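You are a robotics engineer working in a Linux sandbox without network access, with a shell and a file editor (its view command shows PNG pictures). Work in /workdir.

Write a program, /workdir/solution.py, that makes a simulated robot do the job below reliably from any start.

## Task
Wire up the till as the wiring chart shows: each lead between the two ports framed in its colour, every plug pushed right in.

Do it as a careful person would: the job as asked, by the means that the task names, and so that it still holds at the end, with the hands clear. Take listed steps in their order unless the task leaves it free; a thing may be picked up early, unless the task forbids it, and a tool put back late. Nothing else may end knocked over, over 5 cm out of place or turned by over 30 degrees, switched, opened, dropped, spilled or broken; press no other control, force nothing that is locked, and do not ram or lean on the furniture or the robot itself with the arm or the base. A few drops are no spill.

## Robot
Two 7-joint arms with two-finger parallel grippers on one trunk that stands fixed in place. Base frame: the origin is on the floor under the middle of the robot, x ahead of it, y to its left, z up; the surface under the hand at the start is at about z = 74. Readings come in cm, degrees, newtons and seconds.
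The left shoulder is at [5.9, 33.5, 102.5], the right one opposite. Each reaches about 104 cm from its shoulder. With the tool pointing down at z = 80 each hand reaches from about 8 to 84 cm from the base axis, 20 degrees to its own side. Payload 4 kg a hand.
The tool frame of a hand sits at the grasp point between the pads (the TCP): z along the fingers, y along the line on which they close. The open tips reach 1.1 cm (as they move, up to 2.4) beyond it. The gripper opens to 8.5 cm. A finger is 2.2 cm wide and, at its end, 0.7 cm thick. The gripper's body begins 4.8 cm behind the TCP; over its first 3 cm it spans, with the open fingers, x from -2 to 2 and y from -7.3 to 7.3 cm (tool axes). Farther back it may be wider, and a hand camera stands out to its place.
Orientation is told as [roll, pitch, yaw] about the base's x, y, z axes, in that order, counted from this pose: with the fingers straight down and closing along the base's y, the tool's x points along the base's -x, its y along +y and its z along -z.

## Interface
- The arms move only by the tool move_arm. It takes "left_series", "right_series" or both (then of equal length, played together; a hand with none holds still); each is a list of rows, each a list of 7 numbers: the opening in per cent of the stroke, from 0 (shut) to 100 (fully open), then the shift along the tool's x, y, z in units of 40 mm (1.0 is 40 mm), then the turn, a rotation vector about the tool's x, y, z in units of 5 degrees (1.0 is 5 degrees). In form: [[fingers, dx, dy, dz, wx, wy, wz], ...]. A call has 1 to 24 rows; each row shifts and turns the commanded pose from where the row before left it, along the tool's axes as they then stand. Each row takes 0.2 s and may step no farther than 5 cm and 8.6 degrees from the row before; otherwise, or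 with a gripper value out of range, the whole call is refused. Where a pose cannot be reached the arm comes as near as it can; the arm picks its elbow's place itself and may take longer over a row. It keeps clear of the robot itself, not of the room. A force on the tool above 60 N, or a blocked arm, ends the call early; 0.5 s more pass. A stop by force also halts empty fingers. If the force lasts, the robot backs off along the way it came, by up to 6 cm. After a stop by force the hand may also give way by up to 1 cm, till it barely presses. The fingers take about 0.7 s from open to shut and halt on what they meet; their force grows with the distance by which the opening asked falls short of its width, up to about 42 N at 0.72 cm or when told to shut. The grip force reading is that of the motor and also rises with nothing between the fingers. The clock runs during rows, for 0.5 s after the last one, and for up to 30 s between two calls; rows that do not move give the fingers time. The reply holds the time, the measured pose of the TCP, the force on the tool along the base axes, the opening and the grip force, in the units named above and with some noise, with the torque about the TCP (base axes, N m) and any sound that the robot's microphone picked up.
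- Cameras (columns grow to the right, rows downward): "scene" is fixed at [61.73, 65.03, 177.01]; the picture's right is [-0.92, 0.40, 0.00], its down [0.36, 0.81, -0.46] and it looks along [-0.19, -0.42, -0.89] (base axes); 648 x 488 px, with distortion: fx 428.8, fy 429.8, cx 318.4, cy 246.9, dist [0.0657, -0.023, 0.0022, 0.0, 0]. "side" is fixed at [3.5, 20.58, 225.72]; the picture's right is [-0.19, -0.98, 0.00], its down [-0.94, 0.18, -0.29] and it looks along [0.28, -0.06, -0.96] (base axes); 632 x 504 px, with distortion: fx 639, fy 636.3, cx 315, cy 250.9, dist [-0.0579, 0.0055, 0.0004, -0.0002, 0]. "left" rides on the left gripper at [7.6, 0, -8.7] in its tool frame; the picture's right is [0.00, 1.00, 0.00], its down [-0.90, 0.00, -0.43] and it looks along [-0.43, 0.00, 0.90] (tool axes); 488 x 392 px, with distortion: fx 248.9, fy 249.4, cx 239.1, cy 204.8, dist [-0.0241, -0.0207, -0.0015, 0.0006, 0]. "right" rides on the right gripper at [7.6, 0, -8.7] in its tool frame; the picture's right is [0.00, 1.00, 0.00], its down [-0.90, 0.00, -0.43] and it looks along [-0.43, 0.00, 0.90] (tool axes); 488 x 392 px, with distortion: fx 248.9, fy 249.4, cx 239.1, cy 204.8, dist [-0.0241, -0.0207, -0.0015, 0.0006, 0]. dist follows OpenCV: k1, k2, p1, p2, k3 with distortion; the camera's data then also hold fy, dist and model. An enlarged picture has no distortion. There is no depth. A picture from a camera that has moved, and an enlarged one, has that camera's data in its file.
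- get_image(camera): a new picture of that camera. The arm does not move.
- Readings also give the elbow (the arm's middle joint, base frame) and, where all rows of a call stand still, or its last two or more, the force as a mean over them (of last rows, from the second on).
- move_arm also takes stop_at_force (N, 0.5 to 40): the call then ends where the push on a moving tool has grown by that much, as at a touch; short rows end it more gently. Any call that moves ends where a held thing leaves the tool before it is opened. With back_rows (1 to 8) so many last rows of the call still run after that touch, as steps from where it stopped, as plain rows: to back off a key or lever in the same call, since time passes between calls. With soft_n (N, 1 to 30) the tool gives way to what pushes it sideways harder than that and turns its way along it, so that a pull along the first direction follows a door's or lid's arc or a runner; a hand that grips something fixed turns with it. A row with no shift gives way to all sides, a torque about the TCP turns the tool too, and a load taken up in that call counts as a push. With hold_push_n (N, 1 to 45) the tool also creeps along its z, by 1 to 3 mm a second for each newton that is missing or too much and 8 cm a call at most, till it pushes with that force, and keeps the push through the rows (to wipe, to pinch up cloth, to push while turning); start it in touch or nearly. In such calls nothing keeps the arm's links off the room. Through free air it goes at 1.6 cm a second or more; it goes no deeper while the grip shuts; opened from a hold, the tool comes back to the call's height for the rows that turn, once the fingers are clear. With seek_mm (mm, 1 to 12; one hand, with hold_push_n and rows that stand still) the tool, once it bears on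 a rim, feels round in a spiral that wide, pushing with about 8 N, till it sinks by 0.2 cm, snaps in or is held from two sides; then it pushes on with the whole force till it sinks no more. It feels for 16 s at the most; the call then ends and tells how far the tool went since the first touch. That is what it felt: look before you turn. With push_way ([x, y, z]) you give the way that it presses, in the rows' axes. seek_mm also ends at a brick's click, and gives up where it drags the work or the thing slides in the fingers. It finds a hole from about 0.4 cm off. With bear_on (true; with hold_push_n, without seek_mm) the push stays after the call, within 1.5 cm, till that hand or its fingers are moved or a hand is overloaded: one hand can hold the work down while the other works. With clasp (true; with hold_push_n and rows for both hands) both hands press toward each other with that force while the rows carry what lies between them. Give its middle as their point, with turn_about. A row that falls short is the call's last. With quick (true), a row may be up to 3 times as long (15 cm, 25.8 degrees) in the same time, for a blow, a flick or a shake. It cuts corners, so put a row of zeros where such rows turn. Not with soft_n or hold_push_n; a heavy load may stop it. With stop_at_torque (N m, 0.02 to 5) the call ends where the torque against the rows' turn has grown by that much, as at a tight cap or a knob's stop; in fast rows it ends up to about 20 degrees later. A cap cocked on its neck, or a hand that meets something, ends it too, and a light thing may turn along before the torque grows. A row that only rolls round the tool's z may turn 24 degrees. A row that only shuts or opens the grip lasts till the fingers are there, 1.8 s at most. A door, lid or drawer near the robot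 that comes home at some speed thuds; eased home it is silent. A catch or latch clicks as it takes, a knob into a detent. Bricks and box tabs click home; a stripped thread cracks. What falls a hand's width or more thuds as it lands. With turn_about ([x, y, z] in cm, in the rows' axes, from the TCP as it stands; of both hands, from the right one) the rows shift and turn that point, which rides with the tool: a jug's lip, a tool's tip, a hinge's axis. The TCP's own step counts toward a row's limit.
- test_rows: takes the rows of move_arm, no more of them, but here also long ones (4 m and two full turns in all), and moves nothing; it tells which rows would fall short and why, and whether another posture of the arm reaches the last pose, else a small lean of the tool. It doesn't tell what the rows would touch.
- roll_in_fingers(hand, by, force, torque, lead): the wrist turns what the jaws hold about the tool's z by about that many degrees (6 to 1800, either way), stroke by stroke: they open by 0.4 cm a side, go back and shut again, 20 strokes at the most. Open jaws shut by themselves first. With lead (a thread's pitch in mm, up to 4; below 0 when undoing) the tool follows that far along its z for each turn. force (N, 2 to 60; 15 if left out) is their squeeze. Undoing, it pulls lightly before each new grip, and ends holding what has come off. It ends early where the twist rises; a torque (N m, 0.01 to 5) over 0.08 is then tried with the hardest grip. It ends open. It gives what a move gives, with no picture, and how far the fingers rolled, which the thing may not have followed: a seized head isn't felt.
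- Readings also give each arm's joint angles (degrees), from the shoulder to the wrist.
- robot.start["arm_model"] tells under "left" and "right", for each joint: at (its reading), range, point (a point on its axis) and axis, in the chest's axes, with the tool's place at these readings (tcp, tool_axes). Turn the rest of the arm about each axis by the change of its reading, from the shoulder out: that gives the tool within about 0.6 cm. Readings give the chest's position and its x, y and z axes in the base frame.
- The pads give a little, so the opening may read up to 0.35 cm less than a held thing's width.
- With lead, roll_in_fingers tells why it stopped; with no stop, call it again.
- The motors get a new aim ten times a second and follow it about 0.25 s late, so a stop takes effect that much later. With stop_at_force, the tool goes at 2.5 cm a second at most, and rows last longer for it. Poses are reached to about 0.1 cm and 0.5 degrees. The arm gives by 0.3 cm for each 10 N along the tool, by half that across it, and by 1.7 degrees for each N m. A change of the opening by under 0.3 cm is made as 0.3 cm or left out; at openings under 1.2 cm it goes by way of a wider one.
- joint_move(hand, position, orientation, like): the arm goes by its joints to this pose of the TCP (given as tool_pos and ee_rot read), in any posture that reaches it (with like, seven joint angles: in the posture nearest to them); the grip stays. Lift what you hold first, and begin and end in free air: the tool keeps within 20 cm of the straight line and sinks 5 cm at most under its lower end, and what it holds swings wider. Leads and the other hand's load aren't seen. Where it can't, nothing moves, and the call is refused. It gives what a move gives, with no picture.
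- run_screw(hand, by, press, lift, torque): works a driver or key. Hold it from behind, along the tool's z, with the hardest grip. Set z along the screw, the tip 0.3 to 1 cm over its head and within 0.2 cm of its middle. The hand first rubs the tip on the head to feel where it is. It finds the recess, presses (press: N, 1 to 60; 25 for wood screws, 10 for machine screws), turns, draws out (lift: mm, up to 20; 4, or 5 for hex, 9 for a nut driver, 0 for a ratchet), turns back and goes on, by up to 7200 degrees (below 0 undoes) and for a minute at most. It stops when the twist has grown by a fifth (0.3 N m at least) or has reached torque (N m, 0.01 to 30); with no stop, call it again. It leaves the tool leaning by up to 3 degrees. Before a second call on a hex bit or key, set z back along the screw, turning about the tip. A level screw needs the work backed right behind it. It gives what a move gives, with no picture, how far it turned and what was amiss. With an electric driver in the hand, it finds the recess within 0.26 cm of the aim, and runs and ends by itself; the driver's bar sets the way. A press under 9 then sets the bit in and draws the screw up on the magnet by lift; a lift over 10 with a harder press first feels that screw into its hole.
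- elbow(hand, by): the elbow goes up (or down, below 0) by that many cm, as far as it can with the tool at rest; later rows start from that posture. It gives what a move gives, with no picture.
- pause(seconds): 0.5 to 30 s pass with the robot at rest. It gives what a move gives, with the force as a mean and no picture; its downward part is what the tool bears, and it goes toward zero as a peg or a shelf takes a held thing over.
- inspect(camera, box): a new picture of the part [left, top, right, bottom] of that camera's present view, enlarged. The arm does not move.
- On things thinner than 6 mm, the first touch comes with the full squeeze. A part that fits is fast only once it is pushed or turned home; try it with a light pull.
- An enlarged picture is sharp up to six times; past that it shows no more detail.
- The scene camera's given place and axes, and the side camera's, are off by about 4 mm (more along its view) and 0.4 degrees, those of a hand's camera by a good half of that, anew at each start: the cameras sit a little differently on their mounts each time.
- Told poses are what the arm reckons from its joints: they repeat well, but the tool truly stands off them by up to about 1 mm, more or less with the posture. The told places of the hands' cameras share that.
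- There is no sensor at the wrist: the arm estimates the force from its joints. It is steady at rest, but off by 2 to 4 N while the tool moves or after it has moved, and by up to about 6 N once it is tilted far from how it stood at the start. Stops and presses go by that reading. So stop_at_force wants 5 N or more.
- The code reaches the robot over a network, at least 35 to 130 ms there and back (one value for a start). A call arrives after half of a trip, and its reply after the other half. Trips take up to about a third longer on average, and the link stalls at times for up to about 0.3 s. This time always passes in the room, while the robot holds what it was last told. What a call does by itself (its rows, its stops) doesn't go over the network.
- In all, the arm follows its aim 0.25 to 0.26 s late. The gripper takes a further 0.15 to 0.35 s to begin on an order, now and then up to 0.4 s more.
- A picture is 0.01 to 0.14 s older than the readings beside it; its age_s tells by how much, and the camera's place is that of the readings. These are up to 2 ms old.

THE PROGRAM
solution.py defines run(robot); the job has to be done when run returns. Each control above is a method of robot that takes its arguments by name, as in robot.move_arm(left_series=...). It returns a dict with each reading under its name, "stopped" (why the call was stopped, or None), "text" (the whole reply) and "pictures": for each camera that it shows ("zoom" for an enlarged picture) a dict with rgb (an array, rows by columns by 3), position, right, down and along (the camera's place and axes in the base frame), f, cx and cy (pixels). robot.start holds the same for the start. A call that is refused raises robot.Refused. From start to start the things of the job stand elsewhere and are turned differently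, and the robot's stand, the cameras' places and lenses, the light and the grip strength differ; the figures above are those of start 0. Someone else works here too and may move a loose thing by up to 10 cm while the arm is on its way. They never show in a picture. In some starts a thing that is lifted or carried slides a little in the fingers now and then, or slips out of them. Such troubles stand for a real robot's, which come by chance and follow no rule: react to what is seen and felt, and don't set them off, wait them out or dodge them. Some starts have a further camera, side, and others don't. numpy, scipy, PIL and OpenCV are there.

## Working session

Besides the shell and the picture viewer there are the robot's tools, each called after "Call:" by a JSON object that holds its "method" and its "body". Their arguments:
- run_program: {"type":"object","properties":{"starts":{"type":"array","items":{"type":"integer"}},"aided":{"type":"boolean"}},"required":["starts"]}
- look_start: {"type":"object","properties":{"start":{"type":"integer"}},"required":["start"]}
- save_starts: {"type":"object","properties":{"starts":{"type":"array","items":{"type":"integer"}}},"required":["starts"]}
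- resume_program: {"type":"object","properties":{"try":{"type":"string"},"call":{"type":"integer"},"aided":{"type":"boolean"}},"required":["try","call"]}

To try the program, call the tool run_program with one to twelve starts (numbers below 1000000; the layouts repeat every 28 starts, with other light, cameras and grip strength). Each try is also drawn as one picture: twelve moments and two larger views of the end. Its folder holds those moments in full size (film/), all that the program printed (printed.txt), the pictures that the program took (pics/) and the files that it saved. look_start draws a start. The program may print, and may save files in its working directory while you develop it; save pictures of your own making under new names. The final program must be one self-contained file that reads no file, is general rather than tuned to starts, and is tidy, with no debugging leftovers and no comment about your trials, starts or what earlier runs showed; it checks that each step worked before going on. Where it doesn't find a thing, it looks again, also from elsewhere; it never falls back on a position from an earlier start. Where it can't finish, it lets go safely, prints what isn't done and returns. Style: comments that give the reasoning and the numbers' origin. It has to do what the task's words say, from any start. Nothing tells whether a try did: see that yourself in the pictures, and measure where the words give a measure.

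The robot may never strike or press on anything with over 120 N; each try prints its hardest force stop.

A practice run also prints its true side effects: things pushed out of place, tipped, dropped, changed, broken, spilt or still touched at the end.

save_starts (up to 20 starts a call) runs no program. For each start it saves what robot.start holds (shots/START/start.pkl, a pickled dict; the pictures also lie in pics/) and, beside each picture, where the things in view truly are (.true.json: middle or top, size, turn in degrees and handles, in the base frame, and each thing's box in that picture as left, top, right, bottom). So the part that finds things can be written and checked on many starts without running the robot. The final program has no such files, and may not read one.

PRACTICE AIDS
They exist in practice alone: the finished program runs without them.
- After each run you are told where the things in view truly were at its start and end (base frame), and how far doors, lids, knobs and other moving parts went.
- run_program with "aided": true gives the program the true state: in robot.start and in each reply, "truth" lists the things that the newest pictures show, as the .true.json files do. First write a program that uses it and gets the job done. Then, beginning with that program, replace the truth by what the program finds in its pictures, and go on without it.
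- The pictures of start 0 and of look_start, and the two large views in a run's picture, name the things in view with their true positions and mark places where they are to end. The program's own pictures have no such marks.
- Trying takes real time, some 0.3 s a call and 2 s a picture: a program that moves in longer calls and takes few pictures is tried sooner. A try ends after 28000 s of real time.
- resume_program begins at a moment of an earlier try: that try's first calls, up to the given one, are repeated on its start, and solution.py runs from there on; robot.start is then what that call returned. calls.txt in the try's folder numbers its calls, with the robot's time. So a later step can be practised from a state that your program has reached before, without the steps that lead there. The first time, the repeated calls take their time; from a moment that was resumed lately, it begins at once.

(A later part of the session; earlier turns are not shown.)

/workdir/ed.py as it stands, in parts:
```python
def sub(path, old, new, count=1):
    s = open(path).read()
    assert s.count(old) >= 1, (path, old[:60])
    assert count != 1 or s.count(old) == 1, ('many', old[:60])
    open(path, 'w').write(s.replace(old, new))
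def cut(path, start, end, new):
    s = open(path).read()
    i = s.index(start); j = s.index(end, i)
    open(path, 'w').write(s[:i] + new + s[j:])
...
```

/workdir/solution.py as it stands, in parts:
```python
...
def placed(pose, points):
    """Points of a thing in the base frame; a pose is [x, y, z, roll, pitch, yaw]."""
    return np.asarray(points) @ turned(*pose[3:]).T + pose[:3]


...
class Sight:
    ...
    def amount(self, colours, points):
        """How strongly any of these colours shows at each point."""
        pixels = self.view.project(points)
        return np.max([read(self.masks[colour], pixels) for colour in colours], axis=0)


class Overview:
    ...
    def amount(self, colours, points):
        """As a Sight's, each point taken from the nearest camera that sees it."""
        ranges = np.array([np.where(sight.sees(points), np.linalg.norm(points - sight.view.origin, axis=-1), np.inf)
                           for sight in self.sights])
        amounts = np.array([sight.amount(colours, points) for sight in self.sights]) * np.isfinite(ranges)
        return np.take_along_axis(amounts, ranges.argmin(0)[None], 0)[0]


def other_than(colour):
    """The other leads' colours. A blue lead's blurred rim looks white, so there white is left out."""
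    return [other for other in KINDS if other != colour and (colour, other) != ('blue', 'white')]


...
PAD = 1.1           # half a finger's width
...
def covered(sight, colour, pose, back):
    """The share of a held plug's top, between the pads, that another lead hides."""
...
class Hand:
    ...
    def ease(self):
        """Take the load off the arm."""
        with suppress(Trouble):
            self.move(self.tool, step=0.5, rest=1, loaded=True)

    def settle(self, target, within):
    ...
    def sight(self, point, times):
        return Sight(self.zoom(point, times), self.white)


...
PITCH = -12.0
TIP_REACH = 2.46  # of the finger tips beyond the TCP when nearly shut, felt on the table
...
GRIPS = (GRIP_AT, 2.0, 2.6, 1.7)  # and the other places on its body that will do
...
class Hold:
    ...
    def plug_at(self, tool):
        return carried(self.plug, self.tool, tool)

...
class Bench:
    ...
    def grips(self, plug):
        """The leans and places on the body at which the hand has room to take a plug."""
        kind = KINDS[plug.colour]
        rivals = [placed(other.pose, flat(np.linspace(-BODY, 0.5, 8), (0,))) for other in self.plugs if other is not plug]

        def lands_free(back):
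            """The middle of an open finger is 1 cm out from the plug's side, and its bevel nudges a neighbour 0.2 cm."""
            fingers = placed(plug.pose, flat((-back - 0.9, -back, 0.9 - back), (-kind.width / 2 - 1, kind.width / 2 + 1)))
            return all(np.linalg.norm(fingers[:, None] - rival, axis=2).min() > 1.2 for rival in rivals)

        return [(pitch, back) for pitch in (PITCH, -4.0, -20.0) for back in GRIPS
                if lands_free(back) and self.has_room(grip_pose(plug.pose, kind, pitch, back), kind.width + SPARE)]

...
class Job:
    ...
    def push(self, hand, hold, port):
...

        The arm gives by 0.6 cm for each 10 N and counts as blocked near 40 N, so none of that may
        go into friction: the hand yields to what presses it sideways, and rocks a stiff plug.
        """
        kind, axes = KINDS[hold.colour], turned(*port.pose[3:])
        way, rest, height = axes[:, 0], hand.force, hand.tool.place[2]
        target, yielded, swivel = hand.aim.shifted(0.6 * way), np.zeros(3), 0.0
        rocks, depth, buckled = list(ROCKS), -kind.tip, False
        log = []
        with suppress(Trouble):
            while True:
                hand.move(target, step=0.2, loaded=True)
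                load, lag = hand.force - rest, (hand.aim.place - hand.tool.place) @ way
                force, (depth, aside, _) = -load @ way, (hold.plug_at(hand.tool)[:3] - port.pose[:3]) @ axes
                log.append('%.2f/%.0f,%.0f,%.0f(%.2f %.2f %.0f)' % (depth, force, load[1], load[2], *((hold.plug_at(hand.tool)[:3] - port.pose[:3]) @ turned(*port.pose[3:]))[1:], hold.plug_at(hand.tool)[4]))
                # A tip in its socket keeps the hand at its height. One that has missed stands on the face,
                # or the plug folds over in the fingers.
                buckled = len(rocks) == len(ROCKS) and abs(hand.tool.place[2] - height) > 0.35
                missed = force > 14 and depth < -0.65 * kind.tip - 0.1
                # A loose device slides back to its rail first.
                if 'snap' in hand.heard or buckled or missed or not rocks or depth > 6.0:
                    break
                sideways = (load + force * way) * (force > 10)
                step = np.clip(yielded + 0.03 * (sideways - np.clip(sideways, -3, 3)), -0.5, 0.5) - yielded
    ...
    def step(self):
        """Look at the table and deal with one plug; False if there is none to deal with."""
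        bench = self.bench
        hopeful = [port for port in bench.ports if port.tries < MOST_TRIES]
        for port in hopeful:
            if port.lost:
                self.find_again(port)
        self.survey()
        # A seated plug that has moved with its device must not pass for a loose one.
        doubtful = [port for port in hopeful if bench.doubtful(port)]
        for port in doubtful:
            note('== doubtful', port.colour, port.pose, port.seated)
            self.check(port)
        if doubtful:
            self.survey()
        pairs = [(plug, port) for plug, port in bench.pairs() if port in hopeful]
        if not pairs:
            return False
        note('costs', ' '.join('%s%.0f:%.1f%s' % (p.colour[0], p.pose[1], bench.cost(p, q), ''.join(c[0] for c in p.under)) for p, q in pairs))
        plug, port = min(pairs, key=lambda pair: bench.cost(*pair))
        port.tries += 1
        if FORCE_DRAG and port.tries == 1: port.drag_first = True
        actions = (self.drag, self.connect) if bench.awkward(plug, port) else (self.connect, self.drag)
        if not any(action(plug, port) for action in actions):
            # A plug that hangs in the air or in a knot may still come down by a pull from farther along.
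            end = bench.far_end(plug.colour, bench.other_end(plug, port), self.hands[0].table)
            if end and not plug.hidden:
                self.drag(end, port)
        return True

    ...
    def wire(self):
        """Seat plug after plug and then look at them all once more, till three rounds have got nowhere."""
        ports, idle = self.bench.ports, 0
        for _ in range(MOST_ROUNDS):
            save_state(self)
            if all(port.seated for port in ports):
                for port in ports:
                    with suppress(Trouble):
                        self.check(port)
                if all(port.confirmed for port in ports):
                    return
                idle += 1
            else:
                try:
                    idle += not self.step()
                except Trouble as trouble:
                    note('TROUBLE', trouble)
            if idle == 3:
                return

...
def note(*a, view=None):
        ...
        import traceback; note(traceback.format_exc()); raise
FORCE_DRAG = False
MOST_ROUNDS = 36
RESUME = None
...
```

```bash
cd /workdir && sed -n 1,350p src/a_vision.py
```

```text
"""Wire up the till: five leads, ten plugs, each into a port framed in its colour.

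Lengths are in cm, angles in degrees and forces in N; places are in the base frame.
"""
from contextlib import suppress
from dataclasses import dataclass
from itertools import product

import cv2
import numpy as np
from scipy import ndimage
from scipy.spatial.transform import Rotation

# ---------------------------------------------------------------- the things


@dataclass(frozen=True)
class Kind:
    """A lead's plug and the socket that takes it."""
    width: float    # of the plug's body, as it lies
    height: float
    tip: float      # length of the metal part
    socket: tuple   # half width and half height of the grey line round the socket
    round: bool


# Sizes of the parts, measured in enlarged pictures.
KINDS = {
    'white': Kind(1.3, 1.3, 1.0, (0.355, 0.355), True),
    'red': Kind(1.2, 1.2, 1.4, (0.255, 0.255), True),
    'green': Kind(1.8, 1.1, 0.9, (0.69, 0.315), False),
    'blue': Kind(1.7, 1.4, 1.3, (0.68, 0.49), False),
    'yellow': Kind(1.8, 1.1, 0.9, (0.69, 0.315), False),
}
BODY = 3.2          # length of every plug's body
ROUNDING = 0.2      # radius of its edges
SLEEVE = 1.0        # length of the cone between body and cord
FRAME = (1.4, 1.1)  # half width and half height of a port's frame, to the middle of the line
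PORT_HEIGHT = 4.0   # of every socket's middle over the table
PORT_PITCH = 5.5    # between the till's ports
UP = np.array([0.0, 0.0, 1.0])


def turned(roll, pitch, yaw):
    return Rotation.from_euler('xyz', [roll, pitch, yaw], degrees=True).as_matrix()


def heading(yaw):
    return np.array([np.cos(np.radians(yaw)), np.sin(np.radians(yaw)), 0.0])


def wrapped(angle):
    return (angle + 180.0) % 360.0 - 180.0


def yaw_of(way):
    return np.degrees(np.arctan2(way[1], way[0]))


def backed(pose, by, up=0.0):
    """The pose drawn back along its own heading, and raised."""
    return pose + np.r_[up * UP - by * heading(pose[5]), 0, 0, 0]


def placed(pose, points):
    """Points of a thing in the base frame; a pose is [x, y, z, roll, pitch, yaw]."""
    return np.asarray(points) @ turned(*pose[3:]).T + pose[:3]


# ---------------------------------------------------------------- pictures


class View:
    """A picture with its camera. `shift` corrects the camera's told place."""

    def __init__(self, picture, shift=0.0):
        self.rgb = np.asarray(picture['rgb'], np.float32)
        self.origin = np.asarray(picture['position'], float) + shift
        self.axes = np.array([picture['right'], picture['down'], picture['along']], float)
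        self.focal = np.array([picture['f'], picture.get('fy', picture['f'])], float)
        self.centre = np.array([picture['cx'], picture['cy']], float)
        self.dist = picture.get('dist')

    def project(self, points):
        """Pixels of points; those behind the camera or far aside get -1000."""
        local = (np.asarray(points) - self.origin) @ self.axes.T
        depth = np.maximum(local[..., 2], 1e-3)
        x, y = local[..., 0] / depth, local[..., 1] / depth
        r2 = x * x + y * y
        if self.dist is not None:
            k1, k2, p1, p2 = self.dist[:4]
            gain = 1 + k1 * r2 + k2 * r2 * r2
            x, y = (x * gain + 2 * p1 * x * y + p2 * (r2 + 2 * x * x),
                    y * gain + 2 * p2 * x * y + p1 * (r2 + 2 * y * y))
        pixels = np.stack([x, y], -1) * self.focal + self.centre
        # The lens model folds back on itself well outside the picture's corners.
        return np.where((r2 < 2.5)[..., None], pixels, -1000.0)

    def scale(self, points):
        """Pixels to the cm at these points."""
        return self.focal[0] / ((np.asarray(points) - self.origin) @ self.axes[2])

    def shows(self, pixels, margin=1):
        rows, columns = self.rgb.shape[:2]
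        u, v = pixels[..., 0], pixels[..., 1]
        return (u >= margin) & (u < columns - 1 - margin) & (v >= margin) & (v < rows - 1 - margin)


def read(image, pixels):
    """The image's values at fractional pixels, 0 outside it."""
    return ndimage.map_coordinates(image, [pixels[..., 1], pixels[..., 0]], order=1)


def fit(view, pose, slack, outline, locate, reaches):
    """Move a thing's pose till its outline lies on what the picture shows.

    outline(pose) gives points of the thing, the way across the line at each (in the picture)
    and how far out from the point the line lies. locate(pixels, ways, scales, reach) tells by
    how many pixels the line is really off, or nan. `slack` tells how far each of the pose's six
    numbers is likely to be off; 0 holds it. Returns the pose and, for each point, whether it
    was found within 0.04 cm of its place.
    """
    prior, slack = np.array(pose, float), np.asarray(slack, float)
    pose, free = prior.copy(), np.flatnonzero(slack)
    for reach in reaches:
        points, ways, radii = outline(pose)
        scales = view.scale(placed(pose, points))
        pixels = view.project(placed(pose, points)) + ways * (radii * scales)[:, None]
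        offsets = locate(pixels, ways, scales, reach)
        found = np.isfinite(offsets) & view.shows(pixels, 2)
        seen = (pixels * ways).sum(1) + np.where(found, offsets, 0.0)

        def misses(trial):
            there = placed(trial, points)
            return (seen - (view.project(there) * ways).sum(1)) / scales - radii * view.scale(there) / scales

        for step in range(8):
            miss = misses(pose)
            slope = np.stack([(miss - misses(pose + 1e-3 * np.eye(6)[i])) / 1e-3 for i in free], 1)
            # Cauchy weights, narrowed step by step, so that stray edges lose their say.
            width = max(0.02, reach * 0.6 ** step)
            weight = found / (1 + (miss / width) ** 2) / 0.04 ** 2
            pull = slack[free] ** -2.0
            pose[free] += np.linalg.solve(slope.T @ (slope * weight[:, None]) + np.diag(pull),
                                          slope.T @ (weight * miss) + pull * (prior - pose)[free])
    return pose, found & (np.abs(misses(pose)) < 0.04)


def across(view, pose, points, tangents):
    """Unit vectors in the picture, square to the lines through these points."""
    run = view.project(placed(pose, points + 0.01 * tangents)) - view.project(placed(pose, points))
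    return run[:, ::-1] * [1, -1] / (np.linalg.norm(run, axis=1, keepdims=True) + 1e-9)


def peaks(response, least):
    """A `locate` for fit(): the middle of the strongest response(pixels, ways, scales) in reach."""
    def locate(pixels, ways, scales, reach):
        ticks = np.arange(-reach - 0.15, reach + 0.151, 0.01)
        steps = ticks * scales[:, None]
        profile = response(pixels[:, None] + steps[..., None] * ways[:, None], ways[:, None], scales[:, None])
        best = np.where(np.abs(ticks) <= reach, profile, -np.inf).argmax(1)[:, None]
        top = np.take_along_axis(profile, best, 1)
        over = profile - top / 2
        dips = np.cumsum(over <= 0, 1)
        hump = np.maximum(over, 0) * (dips == np.take_along_axis(dips, best, 1)) + 1e-12
        return np.where(top[:, 0] > least, (hump * steps).sum(1) / hump.sum(1), np.nan)
    return locate


def falling(image):
    """Response to an edge where the image falls, going outward."""
    smooth = cv2.GaussianBlur(image, (0, 0), 1.0)
    return lambda pixels, ways, scales: read(smooth, pixels - ways) - read(smooth, pixels + ways)


def ridge(image, scale):
    """Response to a light line up to 0.2 cm wide: how far it stands over both its sides."""
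    smooth = cv2.GaussianBlur(image, (0, 0), max(0.5, 0.045 * scale))

    def response(pixels, ways, scales):
        aside = ways * np.maximum(0.17 * scales, 2.0)[..., None]
        left, middle, right = (read(smooth, pixels + k * aside) for k in (-1, 0, 1))
        return middle - np.maximum(left, right)
    return response


# ---------------------------------------------------------------- colours


def table_colour(view, table):
    """The table's colour in this picture: most of what lies short of the devices is table."""
    x, y = np.meshgrid(np.arange(-4.0, 14.0, 0.5), np.arange(-20.0, 20.0, 0.5))
    pixels = view.project(np.stack([x + view.origin[0], y + view.origin[1], 0 * x + table], -1))
    u, v = pixels[view.shows(pixels)].astype(int).T
    colours = view.rgb[v, u]
    return np.median(colours[colours[:, 1] > 0.6 * np.percentile(colours[:, 1], 80)], axis=0)


def tints(rgb, white):
    """Red and blue over green, as logarithms, against a reference colour.

    Taking them against the table's colour cancels the camera's colour cast and exposure.
    The 8 keeps the grain of dark pixels from passing for colour.
    """
    logs = np.log((rgb + 8.0) / (white + 8.0))
    return logs[..., 0] - logs[..., 1], logs[..., 2] - logs[..., 1]


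def lead_colours(view, white):
    """For each lead, an image that is about 1 where a pixel has its colour and 0 elsewhere.

    Tints of the leads against the table (red, blue): white -0.08, 0.17; red 0.84, 0.13;
    green -0.91, -0.27; blue -0.48, 0.71; yellow 0.08, -1.0.
    """
    rgb = cv2.GaussianBlur(view.rgb, (0, 0), 0.8)
    # The lamp's sheen tints the table a third as much as the white lead, so each pixel is set
    # against the bare table around it; `white` stands in where there is none.
    bare = ((np.hypot(*tints(rgb, white)) < 0.11) & ((rgb / white).max(-1) > 0.55)).astype(np.float32)[..., None]
    white = (cv2.blur(rgb * bare, (61, 61)) + 0.02 * white) / (cv2.blur(bare, (61, 61))[..., None] + 0.02)
    red, blue = tints(rgb, white)
    light = (rgb / white).max(-1)
    scores = {
        'white': np.minimum((blue - 0.3 * red) / 0.19, (light - 0.45) / 0.4),
        'red': red / 0.84,
        'green': (-red - 1.2 * np.maximum(blue, 0)) / 0.9,
        'blue': np.minimum(-red / 0.4, blue / 0.75),
        'yellow': -blue - 0.5 * np.maximum(-red, 0),
    }
    coloured = np.max([scores[c] for c in scores if c != 'white'], axis=0)
    scores['white'] = np.minimum(scores['white'], 2.0 - 4.0 * ndimage.maximum_filter(coloured, 3))
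    return {colour: np.clip(score, 0, 1).astype(np.float32) for colour, score in scores.items()}


class Sight:
    """A hand's picture, sorted into the leads' colours."""

    def __init__(self, view, white):
        self.view, self.masks = view, lead_colours(view, white)

    def sees(self, points):
        """Whether points are in the picture and above the finger tips, which begin 4 degrees under its axis."""
        local = (points - self.view.origin) @ self.view.axes.T
        return self.view.shows(self.view.project(points), 3) & (local[..., 1] < 0.07 * local[..., 2])

    def amount(self, colours, points):
        """How strongly any of these colours shows at each point."""
        pixels = self.view.project(points)
        return np.max([read(self.masks[colour], pixels) for colour in colours], axis=0)


class Overview:
    """Several sights, read as one."""

    def __init__(self, sights):
        self.sights = sights

    def sees(self, points):
        return np.any([sight.sees(points) for sight in self.sights], axis=0)

    def amount(self, colours, points):
        """As a Sight's, each point taken from the nearest camera that sees it."""
        ranges = np.array([np.where(sight.sees(points), np.linalg.norm(points - sight.view.origin, axis=-1), np.inf)
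                           for sight in self.sights])
        amounts = np.array([sight.amount(colours, points) for sight in self.sights]) * np.isfinite(ranges)
        return np.take_along_axis(amounts, ranges.argmin(0)[None], 0)[0]


def other_than(colour):
    """The other leads' colours. A blue lead's blurred rim looks white, so there white is left out."""
    return [other for other in KINDS if other != colour and (colour, other) != ('blue', 'white')]


# ---------------------------------------------------------------- ports
# A port's pose: its middle on the device's face, with x pointing into the device.


def rectangle(half_width, half_height, count):
    """Points and tangents on the four sides, `count` to a side, corners left out."""
    t = np.linspace(-0.75, 0.75, count)
    zero, one = 0 * t, 0 * t + 1
    points = [np.stack([zero, t * half_width, s * one * half_height], 1) for s in (1, -1)]
    points += [np.stack([zero, s * one * half_width, t * half_height], 1) for s in (1, -1)]
    return np.concatenate(points), np.repeat([[0.0, 1.0, 0.0], [0.0, 0.0, 1.0]], 2 * count, axis=0)


def socket_line(kind):
    if not kind.round:
        return rectangle(*kind.socket, 8)
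    angle = np.linspace(0, 2 * np.pi, 32, endpoint=False)
    cos, sin = np.cos(angle), np.sin(angle)
    return kind.socket[0] * np.stack([0 * cos, cos, sin], 1), np.stack([0 * cos, -sin, cos], 1)


def edge_on(view, pose):
    """Whether a face is seen within 12 degrees of edge on, where any one line can pass for a frame."""
    line = pose[:3] - view.origin
    return line @ heading(pose[5]) < 0.2 * np.linalg.norm(line)


def line_match(view, response, pose, lines, shifts):
    """How well each point of the lines lies on a light line, for each shift of the pose."""
    points, tangents = lines
    there = placed(pose, points)
    ways = across(view, pose, points, tangents)
    return np.maximum(response(view.project(there + shifts[:, None]), ways, view.scale(there)), 0)


def frame_colour(view, pose, white):
    """The colour of a frame, from what its line adds to the face around it."""
    def mean(grow):
        pixels = view.project(placed(pose, rectangle(FRAME[0] + grow, FRAME[1] + grow, 8)[0]))
        return np.median([read(view.rgb[..., c], pixels) for c in range(3)], axis=1)
    added = np.maximum(mean(0.0) - 0.7 * mean(-0.35), 0) / white
    typical = {'white': (1, 1.1, 1.3), 'red': (1, 0.15, 0.1), 'green': (0.2, 1, 0.45),
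               'blue': (0.05, 0.3, 1), 'yellow': (1, 0.85, 0)}
    return max(typical, key=lambda c: added @ typical[c] / np.linalg.norm(typical[c]))


def find_frames(view, table, white, x_range, y_range):
    """Rough poses and scores of the port frames in a region, the clearest first.

    All ports are at one height, so a frame is tried at each place on that level, at several
    turns. Its score is that of its weakest side, which lettering and keys can't fake.
    """
    value = view.rgb.max(-1) / white.max()
    x, y = np.meshgrid(np.arange(*x_range, 0.15), np.arange(*y_range, 0.1), indexing='ij')
    places = np.stack([x, y, 0 * x + table + PORT_HEIGHT], -1)
    pixels = view.project(places)
    # A frame stands on a dark face, and the lightest pixel near its middle is on its line.
    dark = read(cv2.blur(value, (9, 9)), pixels) < 0.55
    best, turn = np.zeros(x.shape), np.zeros(x.shape)
    for strip in np.array_split(np.arange(x.shape[1]), max(1, x.shape[1] // 60)):
        where = np.zeros(x.shape, bool)
        where[:, strip] = (dark & view.shows(pixels, 5))[:, strip]
        if not where.any():
            continue
        middle = places[where].mean(0)
        response = ridge(value, view.scale(middle))
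        for yaw in range(-40, 41, 8):
            if edge_on(view, np.r_[middle, 0, 0, yaw]):
                continue
            match = line_match(view, response, np.r_[middle, 0, 0, yaw], rectangle(*FRAME, 4), places[where] - middle)
            score = np.sqrt(match).reshape(-1, 4, 4).mean(2).min(1)
            turn[where] = np.where(score > best[where], yaw, turn[where])
            best[where] = np.maximum(score, best[where])
    # Frames are 3 cm wide, so two of them are never nearer than that.
    tops = (best == ndimage.maximum_filter(best, (41, 55))) & (best > 0.08)
    order = np.argsort(-best[tops])
    return [(np.r_[place, 0, 0, yaw], score) for place, yaw, score
            in zip(places[tops][order], turn[tops][order], best[tops][order])]
```

```bash
cd /workdir && sed -n 351,690p src/a_vision.py
```

```text
def fit_port(view, pose, kind, slack, part=1.0, search=(0.6, 0.5)):
    """A port's exact pose from an enlarged picture, and the share of its lines that was seen.

    `part` below 1 uses the socket and only the middle of the frame's top and bottom, which is
    what shows between the fingers. Without a kind, the frame alone is used.
    """
    points, tangents = rectangle(*FRAME, 12)
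    if part < 1:
        points, tangents = points[:24] * [1, part, 1], tangents[:24]
    if kind:
        points, tangents = (np.concatenate(pair) for pair in zip((points, tangents), socket_line(kind)))
    value = view.rgb.max(-1)
    value = value / (np.median(read(value, view.project(placed(pose, points)))) + 30)
    response = ridge(value, view.scale(pose[:3]))
    depth, side = np.meshgrid(np.arange(-search[0], search[0], 0.06), np.arange(-search[1], search[1], 0.04))
    shifts = np.stack([depth.ravel(), side.ravel(), 0 * side.ravel()], 1) @ turned(*pose[3:]).T
    match = np.sqrt(line_match(view, response, pose, (points, tangents), shifts)).mean(1)
    start = pose + np.r_[shifts[match.argmax()], 0, 0, 0]

    pose, seen = fit(view, start, slack, lambda p: (points, across(view, p, points, tangents), np.zeros(len(points))),
                     peaks(response, 0.04), (0.25, 0.12, 0.08))
    return pose, 0.0 if edge_on(view, pose) else seen.mean()


# ---------------------------------------------------------------- fingers

CHECK_OPENING = 50  # per cent, at which the fingers serve as a target for the camera
PAD = 1.1           # half a finger's width
TIP_FLAT = 0.88     # half the width of its end, between the rounded corners
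TIP_AT_CHECK = 2.33 # of the finger tips beyond the TCP at that opening


def camera_error(view, tool, gap):
    """How far a hand's camera sits from its told place, in the tool's axes, or None.

    The fingers are where the joints say, so whatever shift puts their outline on the picture is
    the camera's. Their inner faces and tips stand dark against the table.
    """
    t = np.linspace(0, 1, 10)[:, None]
    points, tangents = [], []
    for side in (1, -1):
        y = side * gap / 2
        for start, end in (([TIP_FLAT, y + side * 0.55, TIP_AT_CHECK], [TIP_FLAT, y + side * 0.15, TIP_AT_CHECK]),
                           ([0.5, y, TIP_AT_CHECK], [-0.4, y, TIP_AT_CHECK]),
                           ([-PAD, y, TIP_AT_CHECK - 0.8], [-PAD, y, TIP_AT_CHECK - 2.2])):
            points.append(start + t * np.subtract(end, start))
            tangents.append(0 * t + side * np.subtract(start, end))
    points, tangents = np.concatenate(points), np.concatenate(tangents)
    ways = across(view, tool, points, tangents)
    darkness = -np.log(view.rgb[..., 0] + 40)
    edge = falling(darkness)
    # The mount is off by a few mm, which is many pixels here: try a grid first.
    grid = np.mgrid[-0.7:0.71:0.05, -0.7:0.71:0.05, -0.6:0.61:0.15].reshape(3, -1).T @ view.axes
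    pixels = view.project(placed(tool, points) + grid[:, None])
    contrast = read(darkness, pixels - 4 * ways) - read(darkness, pixels + 4 * ways)
    start = tool + np.r_[grid[np.clip(contrast, 0, 0.25).mean(1).argmax()], 0, 0, 0]
    pose, seen = fit(view, start, (1, 1, 1, 0, 0, 0), lambda p: (points, ways, np.zeros(len(points))),
                     peaks(edge, 0.04), (0.15, 0.08))
    if seen.reshape(6, -1).mean(1).min() < 0.3 or seen.mean() < 0.6:
        return None
    return (tool - pose)[:3] @ turned(*tool[3:])


# ---------------------------------------------------------------- plugs
# A plug's pose: the middle of its body's front, with x along the tip.


def flat(along, aside):
    """A grid of points in a plug's middle plane."""
    return np.array([[x, y, 0.0] for x in along for y in aside])


def find_plugs(sight, colour, table, places):
    """Rough poses and scores of the plugs lying at any of these places, the clearest first.

    A plug is a block of its colour with none of it on either side, and a cord at one end only.
    """
    view, kind, mask = sight.view, KINDS[colour], sight.masks[colour]
    places = np.c_[places, np.full(len(places), table + kind.height / 2)]
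    thick = cv2.GaussianBlur(mask, (0, 0), 0.25 * view.focal[0] / (view.origin[2] - table))
    places = places[(read(thick, view.project(places)) > 0.5) & sight.sees(places)]
    if not len(places):
        return []
    length = np.linspace(-1.3, 1.3, 6)
    parts = (flat(length, (-0.33 * kind.width, 0, 0.33 * kind.width)),
             flat(length, (-kind.width / 2 - 0.55, kind.width / 2 + 0.55)),
             flat((-2.1, -2.5, -2.9, -3.3), (0,)),
             flat((2.3, 2.8, 3.3), (0,)))
    yaws = np.arange(-180, 180, 6.0)
    scores = []
    for yaw in yaws:
        body, flanks, cord, ahead = (read(mask, view.project(places[:, None] + part @ turned(0, 0, yaw).T)).mean(1)
                                     for part in parts)
        scores.append((body - 0.6 * flanks + 0.25 * (cord - ahead)) * (body > 0.55))
    best, turn = np.max(scores, 0), yaws[np.argmax(scores, 0)]
    found = []
    while best.max() > 0.6:
        i = best.argmax()
        axes = turned(0, 0, turn[i])
        # Metal tips and the rims of blue things are tinted like the white lead, but darker.
        body, flanks = (read(view.rgb[..., 0], view.project(places[i] + part @ axes.T)) for part in parts[:2])
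        if colour != 'white' or np.percentile(body, 70) > 0.85 * np.median(flanks):
            # Where other things lie about the plug, only following the cord tells its front from its rear.
            ways = [backed(np.r_[places[i], 0, 0, wrapped(turn[i] + flip)], -BODY / 2) for flip in (0, 180)]
            cords = [sight.amount([colour], trace_cord(sight, colour, way, table, 5.0)).sum() for way in ways]
            found.append((ways[int(cords[1] > cords[0] + 1.0)], best[i]))
        apart = np.abs((places - places[i]) @ axes)
        best[(apart[:, 0] < 4.0) & (apart[:, 1] < kind.width * 0.9)] = 0
    return found


def plug_corners(kind):
    """Centres of the eight balls whose hull is the plug's body."""
    y, z = kind.width / 2 - ROUNDING, kind.height / 2 - ROUNDING
    return np.array([[x, sy * y, sz * z] for x in (-ROUNDING, ROUNDING - BODY) for sy in (1, -1) for sz in (1, -1)])


def plug_outline(view, pose, kind):
    """Points along the silhouette of a plug's body and sleeve, as fit() wants them."""
    corners = plug_corners(kind)
    pixels = view.project(placed(pose, corners))
    ring = cv2.convexHull(pixels.astype(np.float32), returnPoints=False).ravel()
    points, tangents = [], []
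    for a, b in zip(corners[ring], corners[np.roll(ring, -1)]):
        count = max(2, int(np.linalg.norm(b - a) / 0.12))
        points.append(a + np.linspace(0, 1, count)[:, None] * (b - a))
        tangents.append(np.tile(b - a, (count, 1)))
    points, tangents = np.concatenate(points), np.concatenate(tangents)
    # The sleeve covers the middle of the rear edge.
    keep = (points[:, 0] > 0.3 - BODY) | (np.abs(points[:, 1]) > 0.45)
    points, tangents = points[keep], tangents[keep]
    ways = across(view, pose, points, tangents)
    ways *= np.sign(((view.project(placed(pose, points)) - pixels.mean(0)) * ways).sum(1))[:, None]
    # The sleeve narrows from 0.8 to 0.55 cm, and its end is a step down to the cord.
    back = np.linspace(0.6, 0.9, 4)
    axis = np.tile(flat(-BODY - back * SLEEVE, (0,)), (2, 1))
    sides = across(view, pose, axis, np.repeat([[1.0, 0, 0], [-1.0, 0, 0]], len(back), axis=0))
    return (np.concatenate([points, axis]), np.concatenate([ways, sides]),
            np.concatenate([np.full(len(points), ROUNDING), np.tile(0.4 - 0.125 * back, 2)]))


def fit_plug(sight, colour, pose, slack, reaches=(0.4, 0.2, 0.1)):
    """A plug's exact pose from its silhouette, and the share of the silhouette that fits."""
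    pose, seen = fit(sight.view, pose, slack, lambda p: plug_outline(sight.view, p, KINDS[colour]),
                     peaks(falling(sight.masks[colour]), 0.08), reaches)
    return pose, seen.mean()


def front_edge(sight, colour, pose):
    """How far ahead of this pose a held plug's top really ends, within 0.7 cm.

    It is where the colour first fades, going forward; the frame beyond has the same colour.
    The search begins clear of the pads, whose shadow hides a white plug's colour.
    """
    kind, along = KINDS[colour], np.arange(-0.9, 0.7, 0.04)
    lanes = flat(along, (-0.3 * kind.width, 0.3 * kind.width)) + kind.height / 2 * UP
    profile = sight.amount([colour], placed(pose, lanes)).reshape(-1, 2).mean(1)
    top = profile[along < -0.3].argmax()
    faded = along[top:][profile[top:] < 0.6 * profile[top]]
    return faded[0] if len(faded) and profile[top] > 0.4 else 0.0


def dipped(pose, kind, by):
    """A held plug's pose after its tip has dipped by an angle. A load at its sleeve turns it about its front edge."""
    edge = [-ROUNDING, 0, kind.height / 2 - ROUNDING]
    angles = pose[3:] + [0, by, 0]
    return np.r_[placed(pose, edge) - turned(*angles) @ edge, angles]


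def held_dip(sight, colour, pose):
    """By how many degrees a held plug dips against this pose, or 0 where the picture doesn't tell.

    With the front edge in its place, the dip shows in where the sleeve ends: going forward, the
    lead's width there steps up by 0.13 cm and then grows by a quarter of the way.
    """
    along = np.arange(-5.4, -3.1, 0.02)
    rows = sight.amount([colour], placed(pose, flat(along, np.arange(-0.56, 0.57, 0.02)))).reshape(len(along), -1)
    widths = 0.02 * np.clip(rows / (0.3 * rows.max(1, keepdims=True) + 0.05) - 0.5, 0, 1).sum(1)
    span = np.arange(-0.24, 0.11, 0.02)
    step = 0.13 * np.clip(span / 0.1 + 0.5, 0, 1) + 0.25 * np.maximum(span, 0)
    windows = np.lib.stride_tricks.sliding_window_view(widths, len(span))
    misses = (windows - step).std(1) + 0.5 * np.maximum(np.abs(windows[:, 0] - CORD) - 0.07, 0)
    end = sight.view.project(placed(pose, [along[misses.argmin()] - span[0], 0, 0]))
    dips = np.arange(-30, 31)
    ends = [sight.view.project(placed(dipped(pose, KINDS[colour], dip), [-BODY - SLEEVE, 0, -0.07])) for dip in dips]
    dip = np.interp(end[1], np.array(ends)[:, 1], dips)
    note('dip', dip, misses.min() * 100)
    return dip if misses.min() < 0.035 and abs(dip) < 30 else 0.0


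def standing_plugs(sight, colour, white, port, reach):
    """Rough poses of the plugs that stand out from a dark face within reach of a port's pose."""
    places = backed(port, BODY / 2)[:2] + np.mgrid[-reach:reach:0.12, -reach:reach:0.12].reshape(2, -1).T
    face = flat((0.6, 0.9, 1.2), (-0.8, -0.4, 0.4, 0.8))
    return [pose for pose, _ in find_plugs(sight, colour, port[2] - KINDS[colour].height / 2, places)
            if abs(pose[5]) < 120
            and np.median(read(sight.view.rgb[..., 0], sight.view.project(placed(pose, face)))) < 0.5 * white[0]]


# ---------------------------------------------------------------- cords

CORD = 0.4          # its thickness
CORD_LENGTH = 48.0  # from sleeve to sleeve
CORD_STEP = 0.5     # between the points of a traced cord


def trace_cord(sight, colour, plug, table, most=CORD_LENGTH):
    """Points along the cord from a plug's sleeve on, as far as it shows.

    Many guesses creep along at once. Each gains on the lead's colour, holds its own under
    another cord and loses on bare table and in bends.
    """
    bends = np.radians([-16, -9, -4, 0, 4, 9, 16])
    starts = placed(plug, flat([-BODY - SLEEVE], (-0.3, 0, 0.3)))
    paths, angles, scores = starts[:, None], np.full(3, np.radians(plug[5] + 180)), np.zeros(3)
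    best, best_score = paths[1], 0.0
    for length in np.arange(CORD_STEP, most, CORD_STEP):
        angle = (angles[:, None] + bends).ravel()
        parent = np.repeat(np.arange(len(paths)), len(bends))
        points = paths[parent, -1] + CORD_STEP * np.stack([np.cos(angle), np.sin(angle), 0 * angle], 1)
        # From a seated plug the cord sinks to the table within 12 cm.
        points[:, 2] = table + CORD / 2 + (plug[2] - table - CORD / 2) * np.cos(np.pi / 2 * min(length / 12, 1)) ** 2
        shown = np.maximum(sight.amount([colour], points) - 0.2, 0.15 * sight.amount(other_than(colour), points) - 0.2)
        score = scores[parent] + np.where(sight.sees(points), shown, -0.2) - np.tile(2 * bends ** 2, len(paths))
        order = np.argsort(-score)
        cells = np.round(np.c_[points[order, :2] / 0.15, angle[order] / 0.1])
        keep = order[np.sort(np.unique(cells, axis=0, return_index=True)[1])][:120]
        paths, angles, scores = np.concatenate([paths[parent[keep]], points[keep, None]], 1), angle[keep], score[keep]
        if scores[0] > best_score:
            best, best_score = paths[0], scores[0]
        elif scores[0] < best_score - 2.5:
            break
    return best


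def lying_over(sight, colour, plug, cord):
    """For each lead that lies across a plug's sleeve or traced cord, the lengths along the cord at which it does.

    The upper cord's colour runs unbroken over the whole width of the lower one.
    """
    sleeve = np.arange(0, SLEEVE, CORD_STEP)
    line = np.r_[placed(plug, flat(-BODY - sleeve, (0,))), cord]
    steps = np.arange(0, len(line) - 1, 0.2)
    points = np.stack([np.interp(steps, np.arange(len(line)), column) for column in line.T], 1)
    aside = np.cross(UP, np.gradient(points, axis=0)) / (0.2 * CORD_STEP)
    lanes = points + np.array([-0.2, -0.1, 0, 0.1, 0.2])[:, None, None] * aside
    own = sight.amount([colour], lanes)
    over = {other: (sight.amount([other], lanes) - own).min(0) for other in other_than(colour)}
    return {other: CORD_STEP * steps[lead > 0.15] - SLEEVE for other, lead in over.items() if (lead > 0.15).any()}


def find_cord(sight, colour, pose):
    """The straight piece of cord nearest to a pose on it, or None."""
    piece = flat(np.linspace(-1.5, 1.5, 13), (-0.17, 0, 0.17))
    aside = np.arange(-2.5, 2.5, 0.04)
    shifts = flat([0], aside) @ turned(*pose[3:]).T
    yaws = pose[5] + np.arange(-30, 31, 3)
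    scores = np.array([sight.amount([colour], placed(np.r_[pose[:5], yaw], piece) + shifts[:, None]).mean(1)
                       for yaw in yaws])
    scores = ndimage.gaussian_filter(scores, (1, 2)) - 0.05 * np.abs(aside)
    i, j = np.unravel_index(scores.argmax(), scores.shape)
    return np.r_[pose[:3] + shifts[j], 0, 0, yaws[i]] if scores[i, j] > 0.35 else None


def turning(cord):
    """By how much a traced cord turns to the left in all."""
    run = np.diff(cord, axis=0)
    return np.degrees(np.diff(np.unwrap(np.arctan2(run[:, 1], run[:, 0]))).sum())


# ---------------------------------------------------------------- room for the fingers

# Shares of the fingers' room; a cord right across it takes up 0.15.
FREE = 0.005
CROWDED = 0.015


def finger_room(back, width):
    """Points in the room that open fingers need, `back` behind a pose on a lead of this width.

    That is a strip on each side, as high as a cord may hang, and what lies between the strips.
    """
    along = -back + np.arange(-1.3, 1.31, 0.1)
    aside = width / 2 + np.arange(0.1, 1.31, 0.1)
    strips = [flat(along, np.r_[aside, -aside]) + height * UP for height in (-0.2, 1.0, 2.2)]
    return np.concatenate(strips + [flat(along, np.arange(-0.5, 0.51, 0.1) * width) + 0.4 * UP])


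def wedge_room(back, aside):
    """Points in the room that shut fingers need to come down to the top of a plug, or beside it."""
    column = flat(-back + np.arange(-1.2, 1.21, 0.1), aside + np.arange(-0.9, 0.91, 0.1))
    return np.concatenate([column + height * UP for height in (0.9, 1.8, 2.7)])


def crowding(sight, colours, pose, room):
    """The share of a room that leads of these colours take up."""
    return np.mean(sight.amount(colours, placed(pose, room)) > 0.5) if colours else 0.0


def close_crowding(sight, colour, pose, room, width):
    """The same for all leads. Seen from close behind, a lead's own colour well to its side is a loop of its cord."""
    outer = room[np.abs(room[:, 1]) > width / 2 + 0.45]
    own = crowding(sight, [colour], pose, outer) * len(outer) / len(room) if len(outer) else 0.0
    return crowding(sight, other_than(colour), pose, room) + own


def in_the_jaws(sight, colour, gap):
    """Whether another lead runs between the open fingers, or under one of them.

    The camera sees the fingers from behind, so a cord that merely passes behind one of them
    covers that finger's rear side as well.
    """
    tool, span = sight.view.tool.pose(), np.arange(-PAD, PAD + 0.01, 0.1)
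    scores = []
    for side, other in product((1, -1), other_than(colour)):
        foot = [[x, side * (gap / 2 - y), TIP_REACH] for x in span for y in (0.1, 0.25)]
        pad = [[x, side * gap / 2, TIP_REACH - z] for x in span for z in (0.5, 1.0)]
        rear = [[PAD, side * (gap / 2 + 0.35), z] for z in np.arange(0.0, TIP_REACH, 0.1)]
        inside, behind = (np.sum(sight.amount([other], placed(tool, points)) > 0.5) for points in (foot + pad, rear))
        if inside: scores.append((other, side, int(inside), int(behind)))
    note('jaws', colour, scores, view=sight.view)
    return any(inside > 4 and not behind for _, _, inside, behind in scores)


def covered(sight, colour, pose, back):
    """The share of a held plug's top, between the pads, that another lead hides."""
    kind = KINDS[colour]
    along = np.arange(max(-back - 1.0, 0.3 - BODY), 1.0 - back, 0.1)
    points = placed(pose, flat(along, np.linspace(-0.35, 0.35, 9) * kind.width) + kind.height / 2 * UP)
    # Sheen can pass for white, so a white cord counts only where the plug's own colour is gone.
    coloured = sight.amount([other for other in other_than(colour) if other != 'white'], points) > 0.5
    white = (sight.amount(['white'], points) > 0.4) & (sight.amount([colour], points) < 0.25)
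    return np.mean(coloured | white)
```

```bash
cd /workdir && cp -r src src_v3f && cat ed.py && cat > final.sh <<'EOF'
#!/bin/sh
# The final file: the sources without the development lines.
cd /workdir
cat src/a_vision.py src/b_hand.py src/c_bench.py src/d_job.py | grep -vE '^\s*(note|note_survey|save_state)\(|# dev$' > solution.py
python -m py_compile solution.py; wc -l solution.py
awk 'length > 120 {print FILENAME": "FNR": "length}' solution.py
EOF
sh final.sh; python -m pyflakes solution.py 2>&1 | head
```

```text
def sub(path, old, new, count=1):
    s = open(path).read()
    assert s.count(old) >= 1, (path, old[:60])
    assert count != 1 or s.count(old) == 1, ('many', old[:60])
    open(path, 'w').write(s.replace(old, new))
def cut(path, start, end, new):
    s = open(path).read()
    i = s.index(start); j = s.index(end, i)
    open(path, 'w').write(s[:i] + new + s[j:])
A, B, C, D, Z = ('src/%s.py' % n for n in ('a_vision', 'b_hand', 'c_bench', 'd_job', 'z_dev'))
1906 solution.py
solution.py: 1021: 123
solution.py: 1036: 126
solution.py: 1062: 122
solution.py: 1065: 121
solution.py: 1066: 122
solution.py: 1106: 122
solution.py: 1107: 123
solution.py: 1119: 122
solution.py: 1361: 122
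solution.py: 1459: 121
solution.py: 1591: 122
solution.py: 1616: 124
solution.py: 1663: 121
solution.py: 1693: 207
solution.py: 1786: 122
solution.py: 1895: 122
python3.13: No module named pyflakesSorry: IndentationError: expected an indented block after 'except' statement on line 1883 (solution.py, line 1884)
```

```bash
cd /workdir && python - <<'EOF'
from ed import *
cut(A, "    scores = []\n    for side, other in product((1, -1), other_than(colour)):", "def covered(", '''    note('jaws', colour, view=sight.view)
    for side, other in product((1, -1), other_than(colour)):
        foot = [[x, side * (gap / 2 - y), TIP_REACH] for x in span for y in (0.1, 0.25)]
        pad = [[x, side * gap / 2, TIP_REACH - z] for x in span for z in (0.5, 1.0)]
        rear = [[PAD, side * (gap / 2 + 0.35), z] for z in np.arange(0.0, TIP_REACH, 0.1)]
        inside, behind = (np.sum(sight.amount([other], placed(tool, points)) > 0.5) for points in (foot + pad, rear))
        # A cord's width covers 8 or more of the points.
        if inside > 4 and not behind:
            note('   in the jaws', other, side, inside)
            return True
    return False


''')
sub(A, "TIP_AT_CHECK = 2.33 # of the finger tips beyond the TCP at that opening", "TIP_AT_CHECK = 2.33  # of the finger tips beyond the TCP at that opening")
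sub(A, "CHECK_OPENING = 50  # per cent", "CHECK_OPENING = 50   # per cent")
sub(A, "PAD = 1.1           # half", "PAD = 1.1            # half")
sub(A, "TIP_FLAT = 0.88     # half", "TIP_FLAT = 0.88      # half")

sub(C, """        return [(pitch, back) for pitch in (PITCH, -4.0, -20.0) for back in GRIPS
""", """        return [(pitch, back) for pitch in (PITCH, -4.0, -20.0) for back in GRIPS
""")
sub(D, """        log = []
""", """        log = []  # dev
""")
sub(D, """hold.plug_at(hand.tool)[4]))
""", """hold.plug_at(hand.tool)[4]))  # dev
""")
sub(D, "        if FORCE_DRAG and port.tries == 1: port.drag_first = True\n", "")
sub(D, """                try:
                    idle += not self.step()
                except Trouble as trouble:
                    note('TROUBLE', trouble)
""", """                with suppress(Trouble):
                    idle += not self.step()
""")
sub(Z, "FORCE_DRAG = False\n", """_step = Job.step
def _noted_step(self):
    try:
        return _step(self)
    except Trouble as trouble:
        note('TROUBLE', trouble); raise
Job.step = _noted_step
""")
EOF
sh final.sh; awk 'length > 120 {print FNR": "$0}' solution.py
```

```text
1903 solution.py
solution.py: 1022: 123
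solution.py: 1037: 126
solution.py: 1063: 122
solution.py: 1066: 121
solution.py: 1067: 122
solution.py: 1107: 122
solution.py: 1108: 123
solution.py: 1120: 122
solution.py: 1362: 122
solution.py: 1460: 121
solution.py: 1592: 122
solution.py: 1617: 124
solution.py: 1664: 121
solution.py: 1785: 122
solution.py: 1892: 122
1022:         end = backed(np.r_[cord[0, :2], table + KINDS[colour].height / 2, 0, 0, yaw_of(cord[0] - cord[2])], -BODY - SLEEVE)
1037:         return sum(np.hypot(port.pose[1] - own.first[1], 9.0) for own in self.ports if own.colour == colour) > CORD_LENGTH + 4
1063:         rivals = [placed(other.pose, flat(np.linspace(-BODY, 0.5, 8), (0,))) for other in self.plugs if other is not plug]
1066:             """The middle of an open finger is 1 cm out from the plug's side, and its bevel nudges a neighbour 0.2 cm."""
1067:             fingers = placed(plug.pose, flat((-back - 0.9, -back, 0.9 - back), (-kind.width / 2 - 1, kind.width / 2 + 1)))
1107:         tugged = any(self.hooks(other, mate) for other in self.plugs if other.colour == plug.colour and other is not plug)
1108:         crowded = min(crowding(self.overview, loose, plug.pose, finger_room(back, kind.width)) for back in GRIPS) > CROWDED
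1120:             (other.pose[1] - port.pose[1]) * (other.pose[1] - mate.pose[1]) < 60 and self.overstretched(plug.colour, goal)
1362:             found = [other.pose for other in self.ports_near(hand, *guess[:2], 13, [mate]) if other.colour == port.colour]
1460:                 if hand.reaches(*self.path_to(hand, grip.shifted(7 * UP)), grip, *(onward if whole_way else onward[:2])):
1592:         grip, end = (Tool.at(np.r_[pose[:2], hand.table + TIP_REACH + 0.03], 0, pose[5] + flip) for pose in (pinch, goal))
1617:         if found is None or close_crowding(sight, plug.colour, found, finger_room(0, CORD), CORD) > CROWDED * lenience ** 2:
1664:         """From the stand-off, see how the plug now sits in the fingers and measure the port; False if it isn't there."""
1785:             frames = [fit_port(sight.view, pose, None, (1, 1, 0, 0, 0, 5), search=(1.4, 0.9)) for pose in plugs + [prior]]
1892:         return ([f'a {colour} port was not found' for colour in KINDS if sum(port.colour == colour for port in ports) < 2]
```

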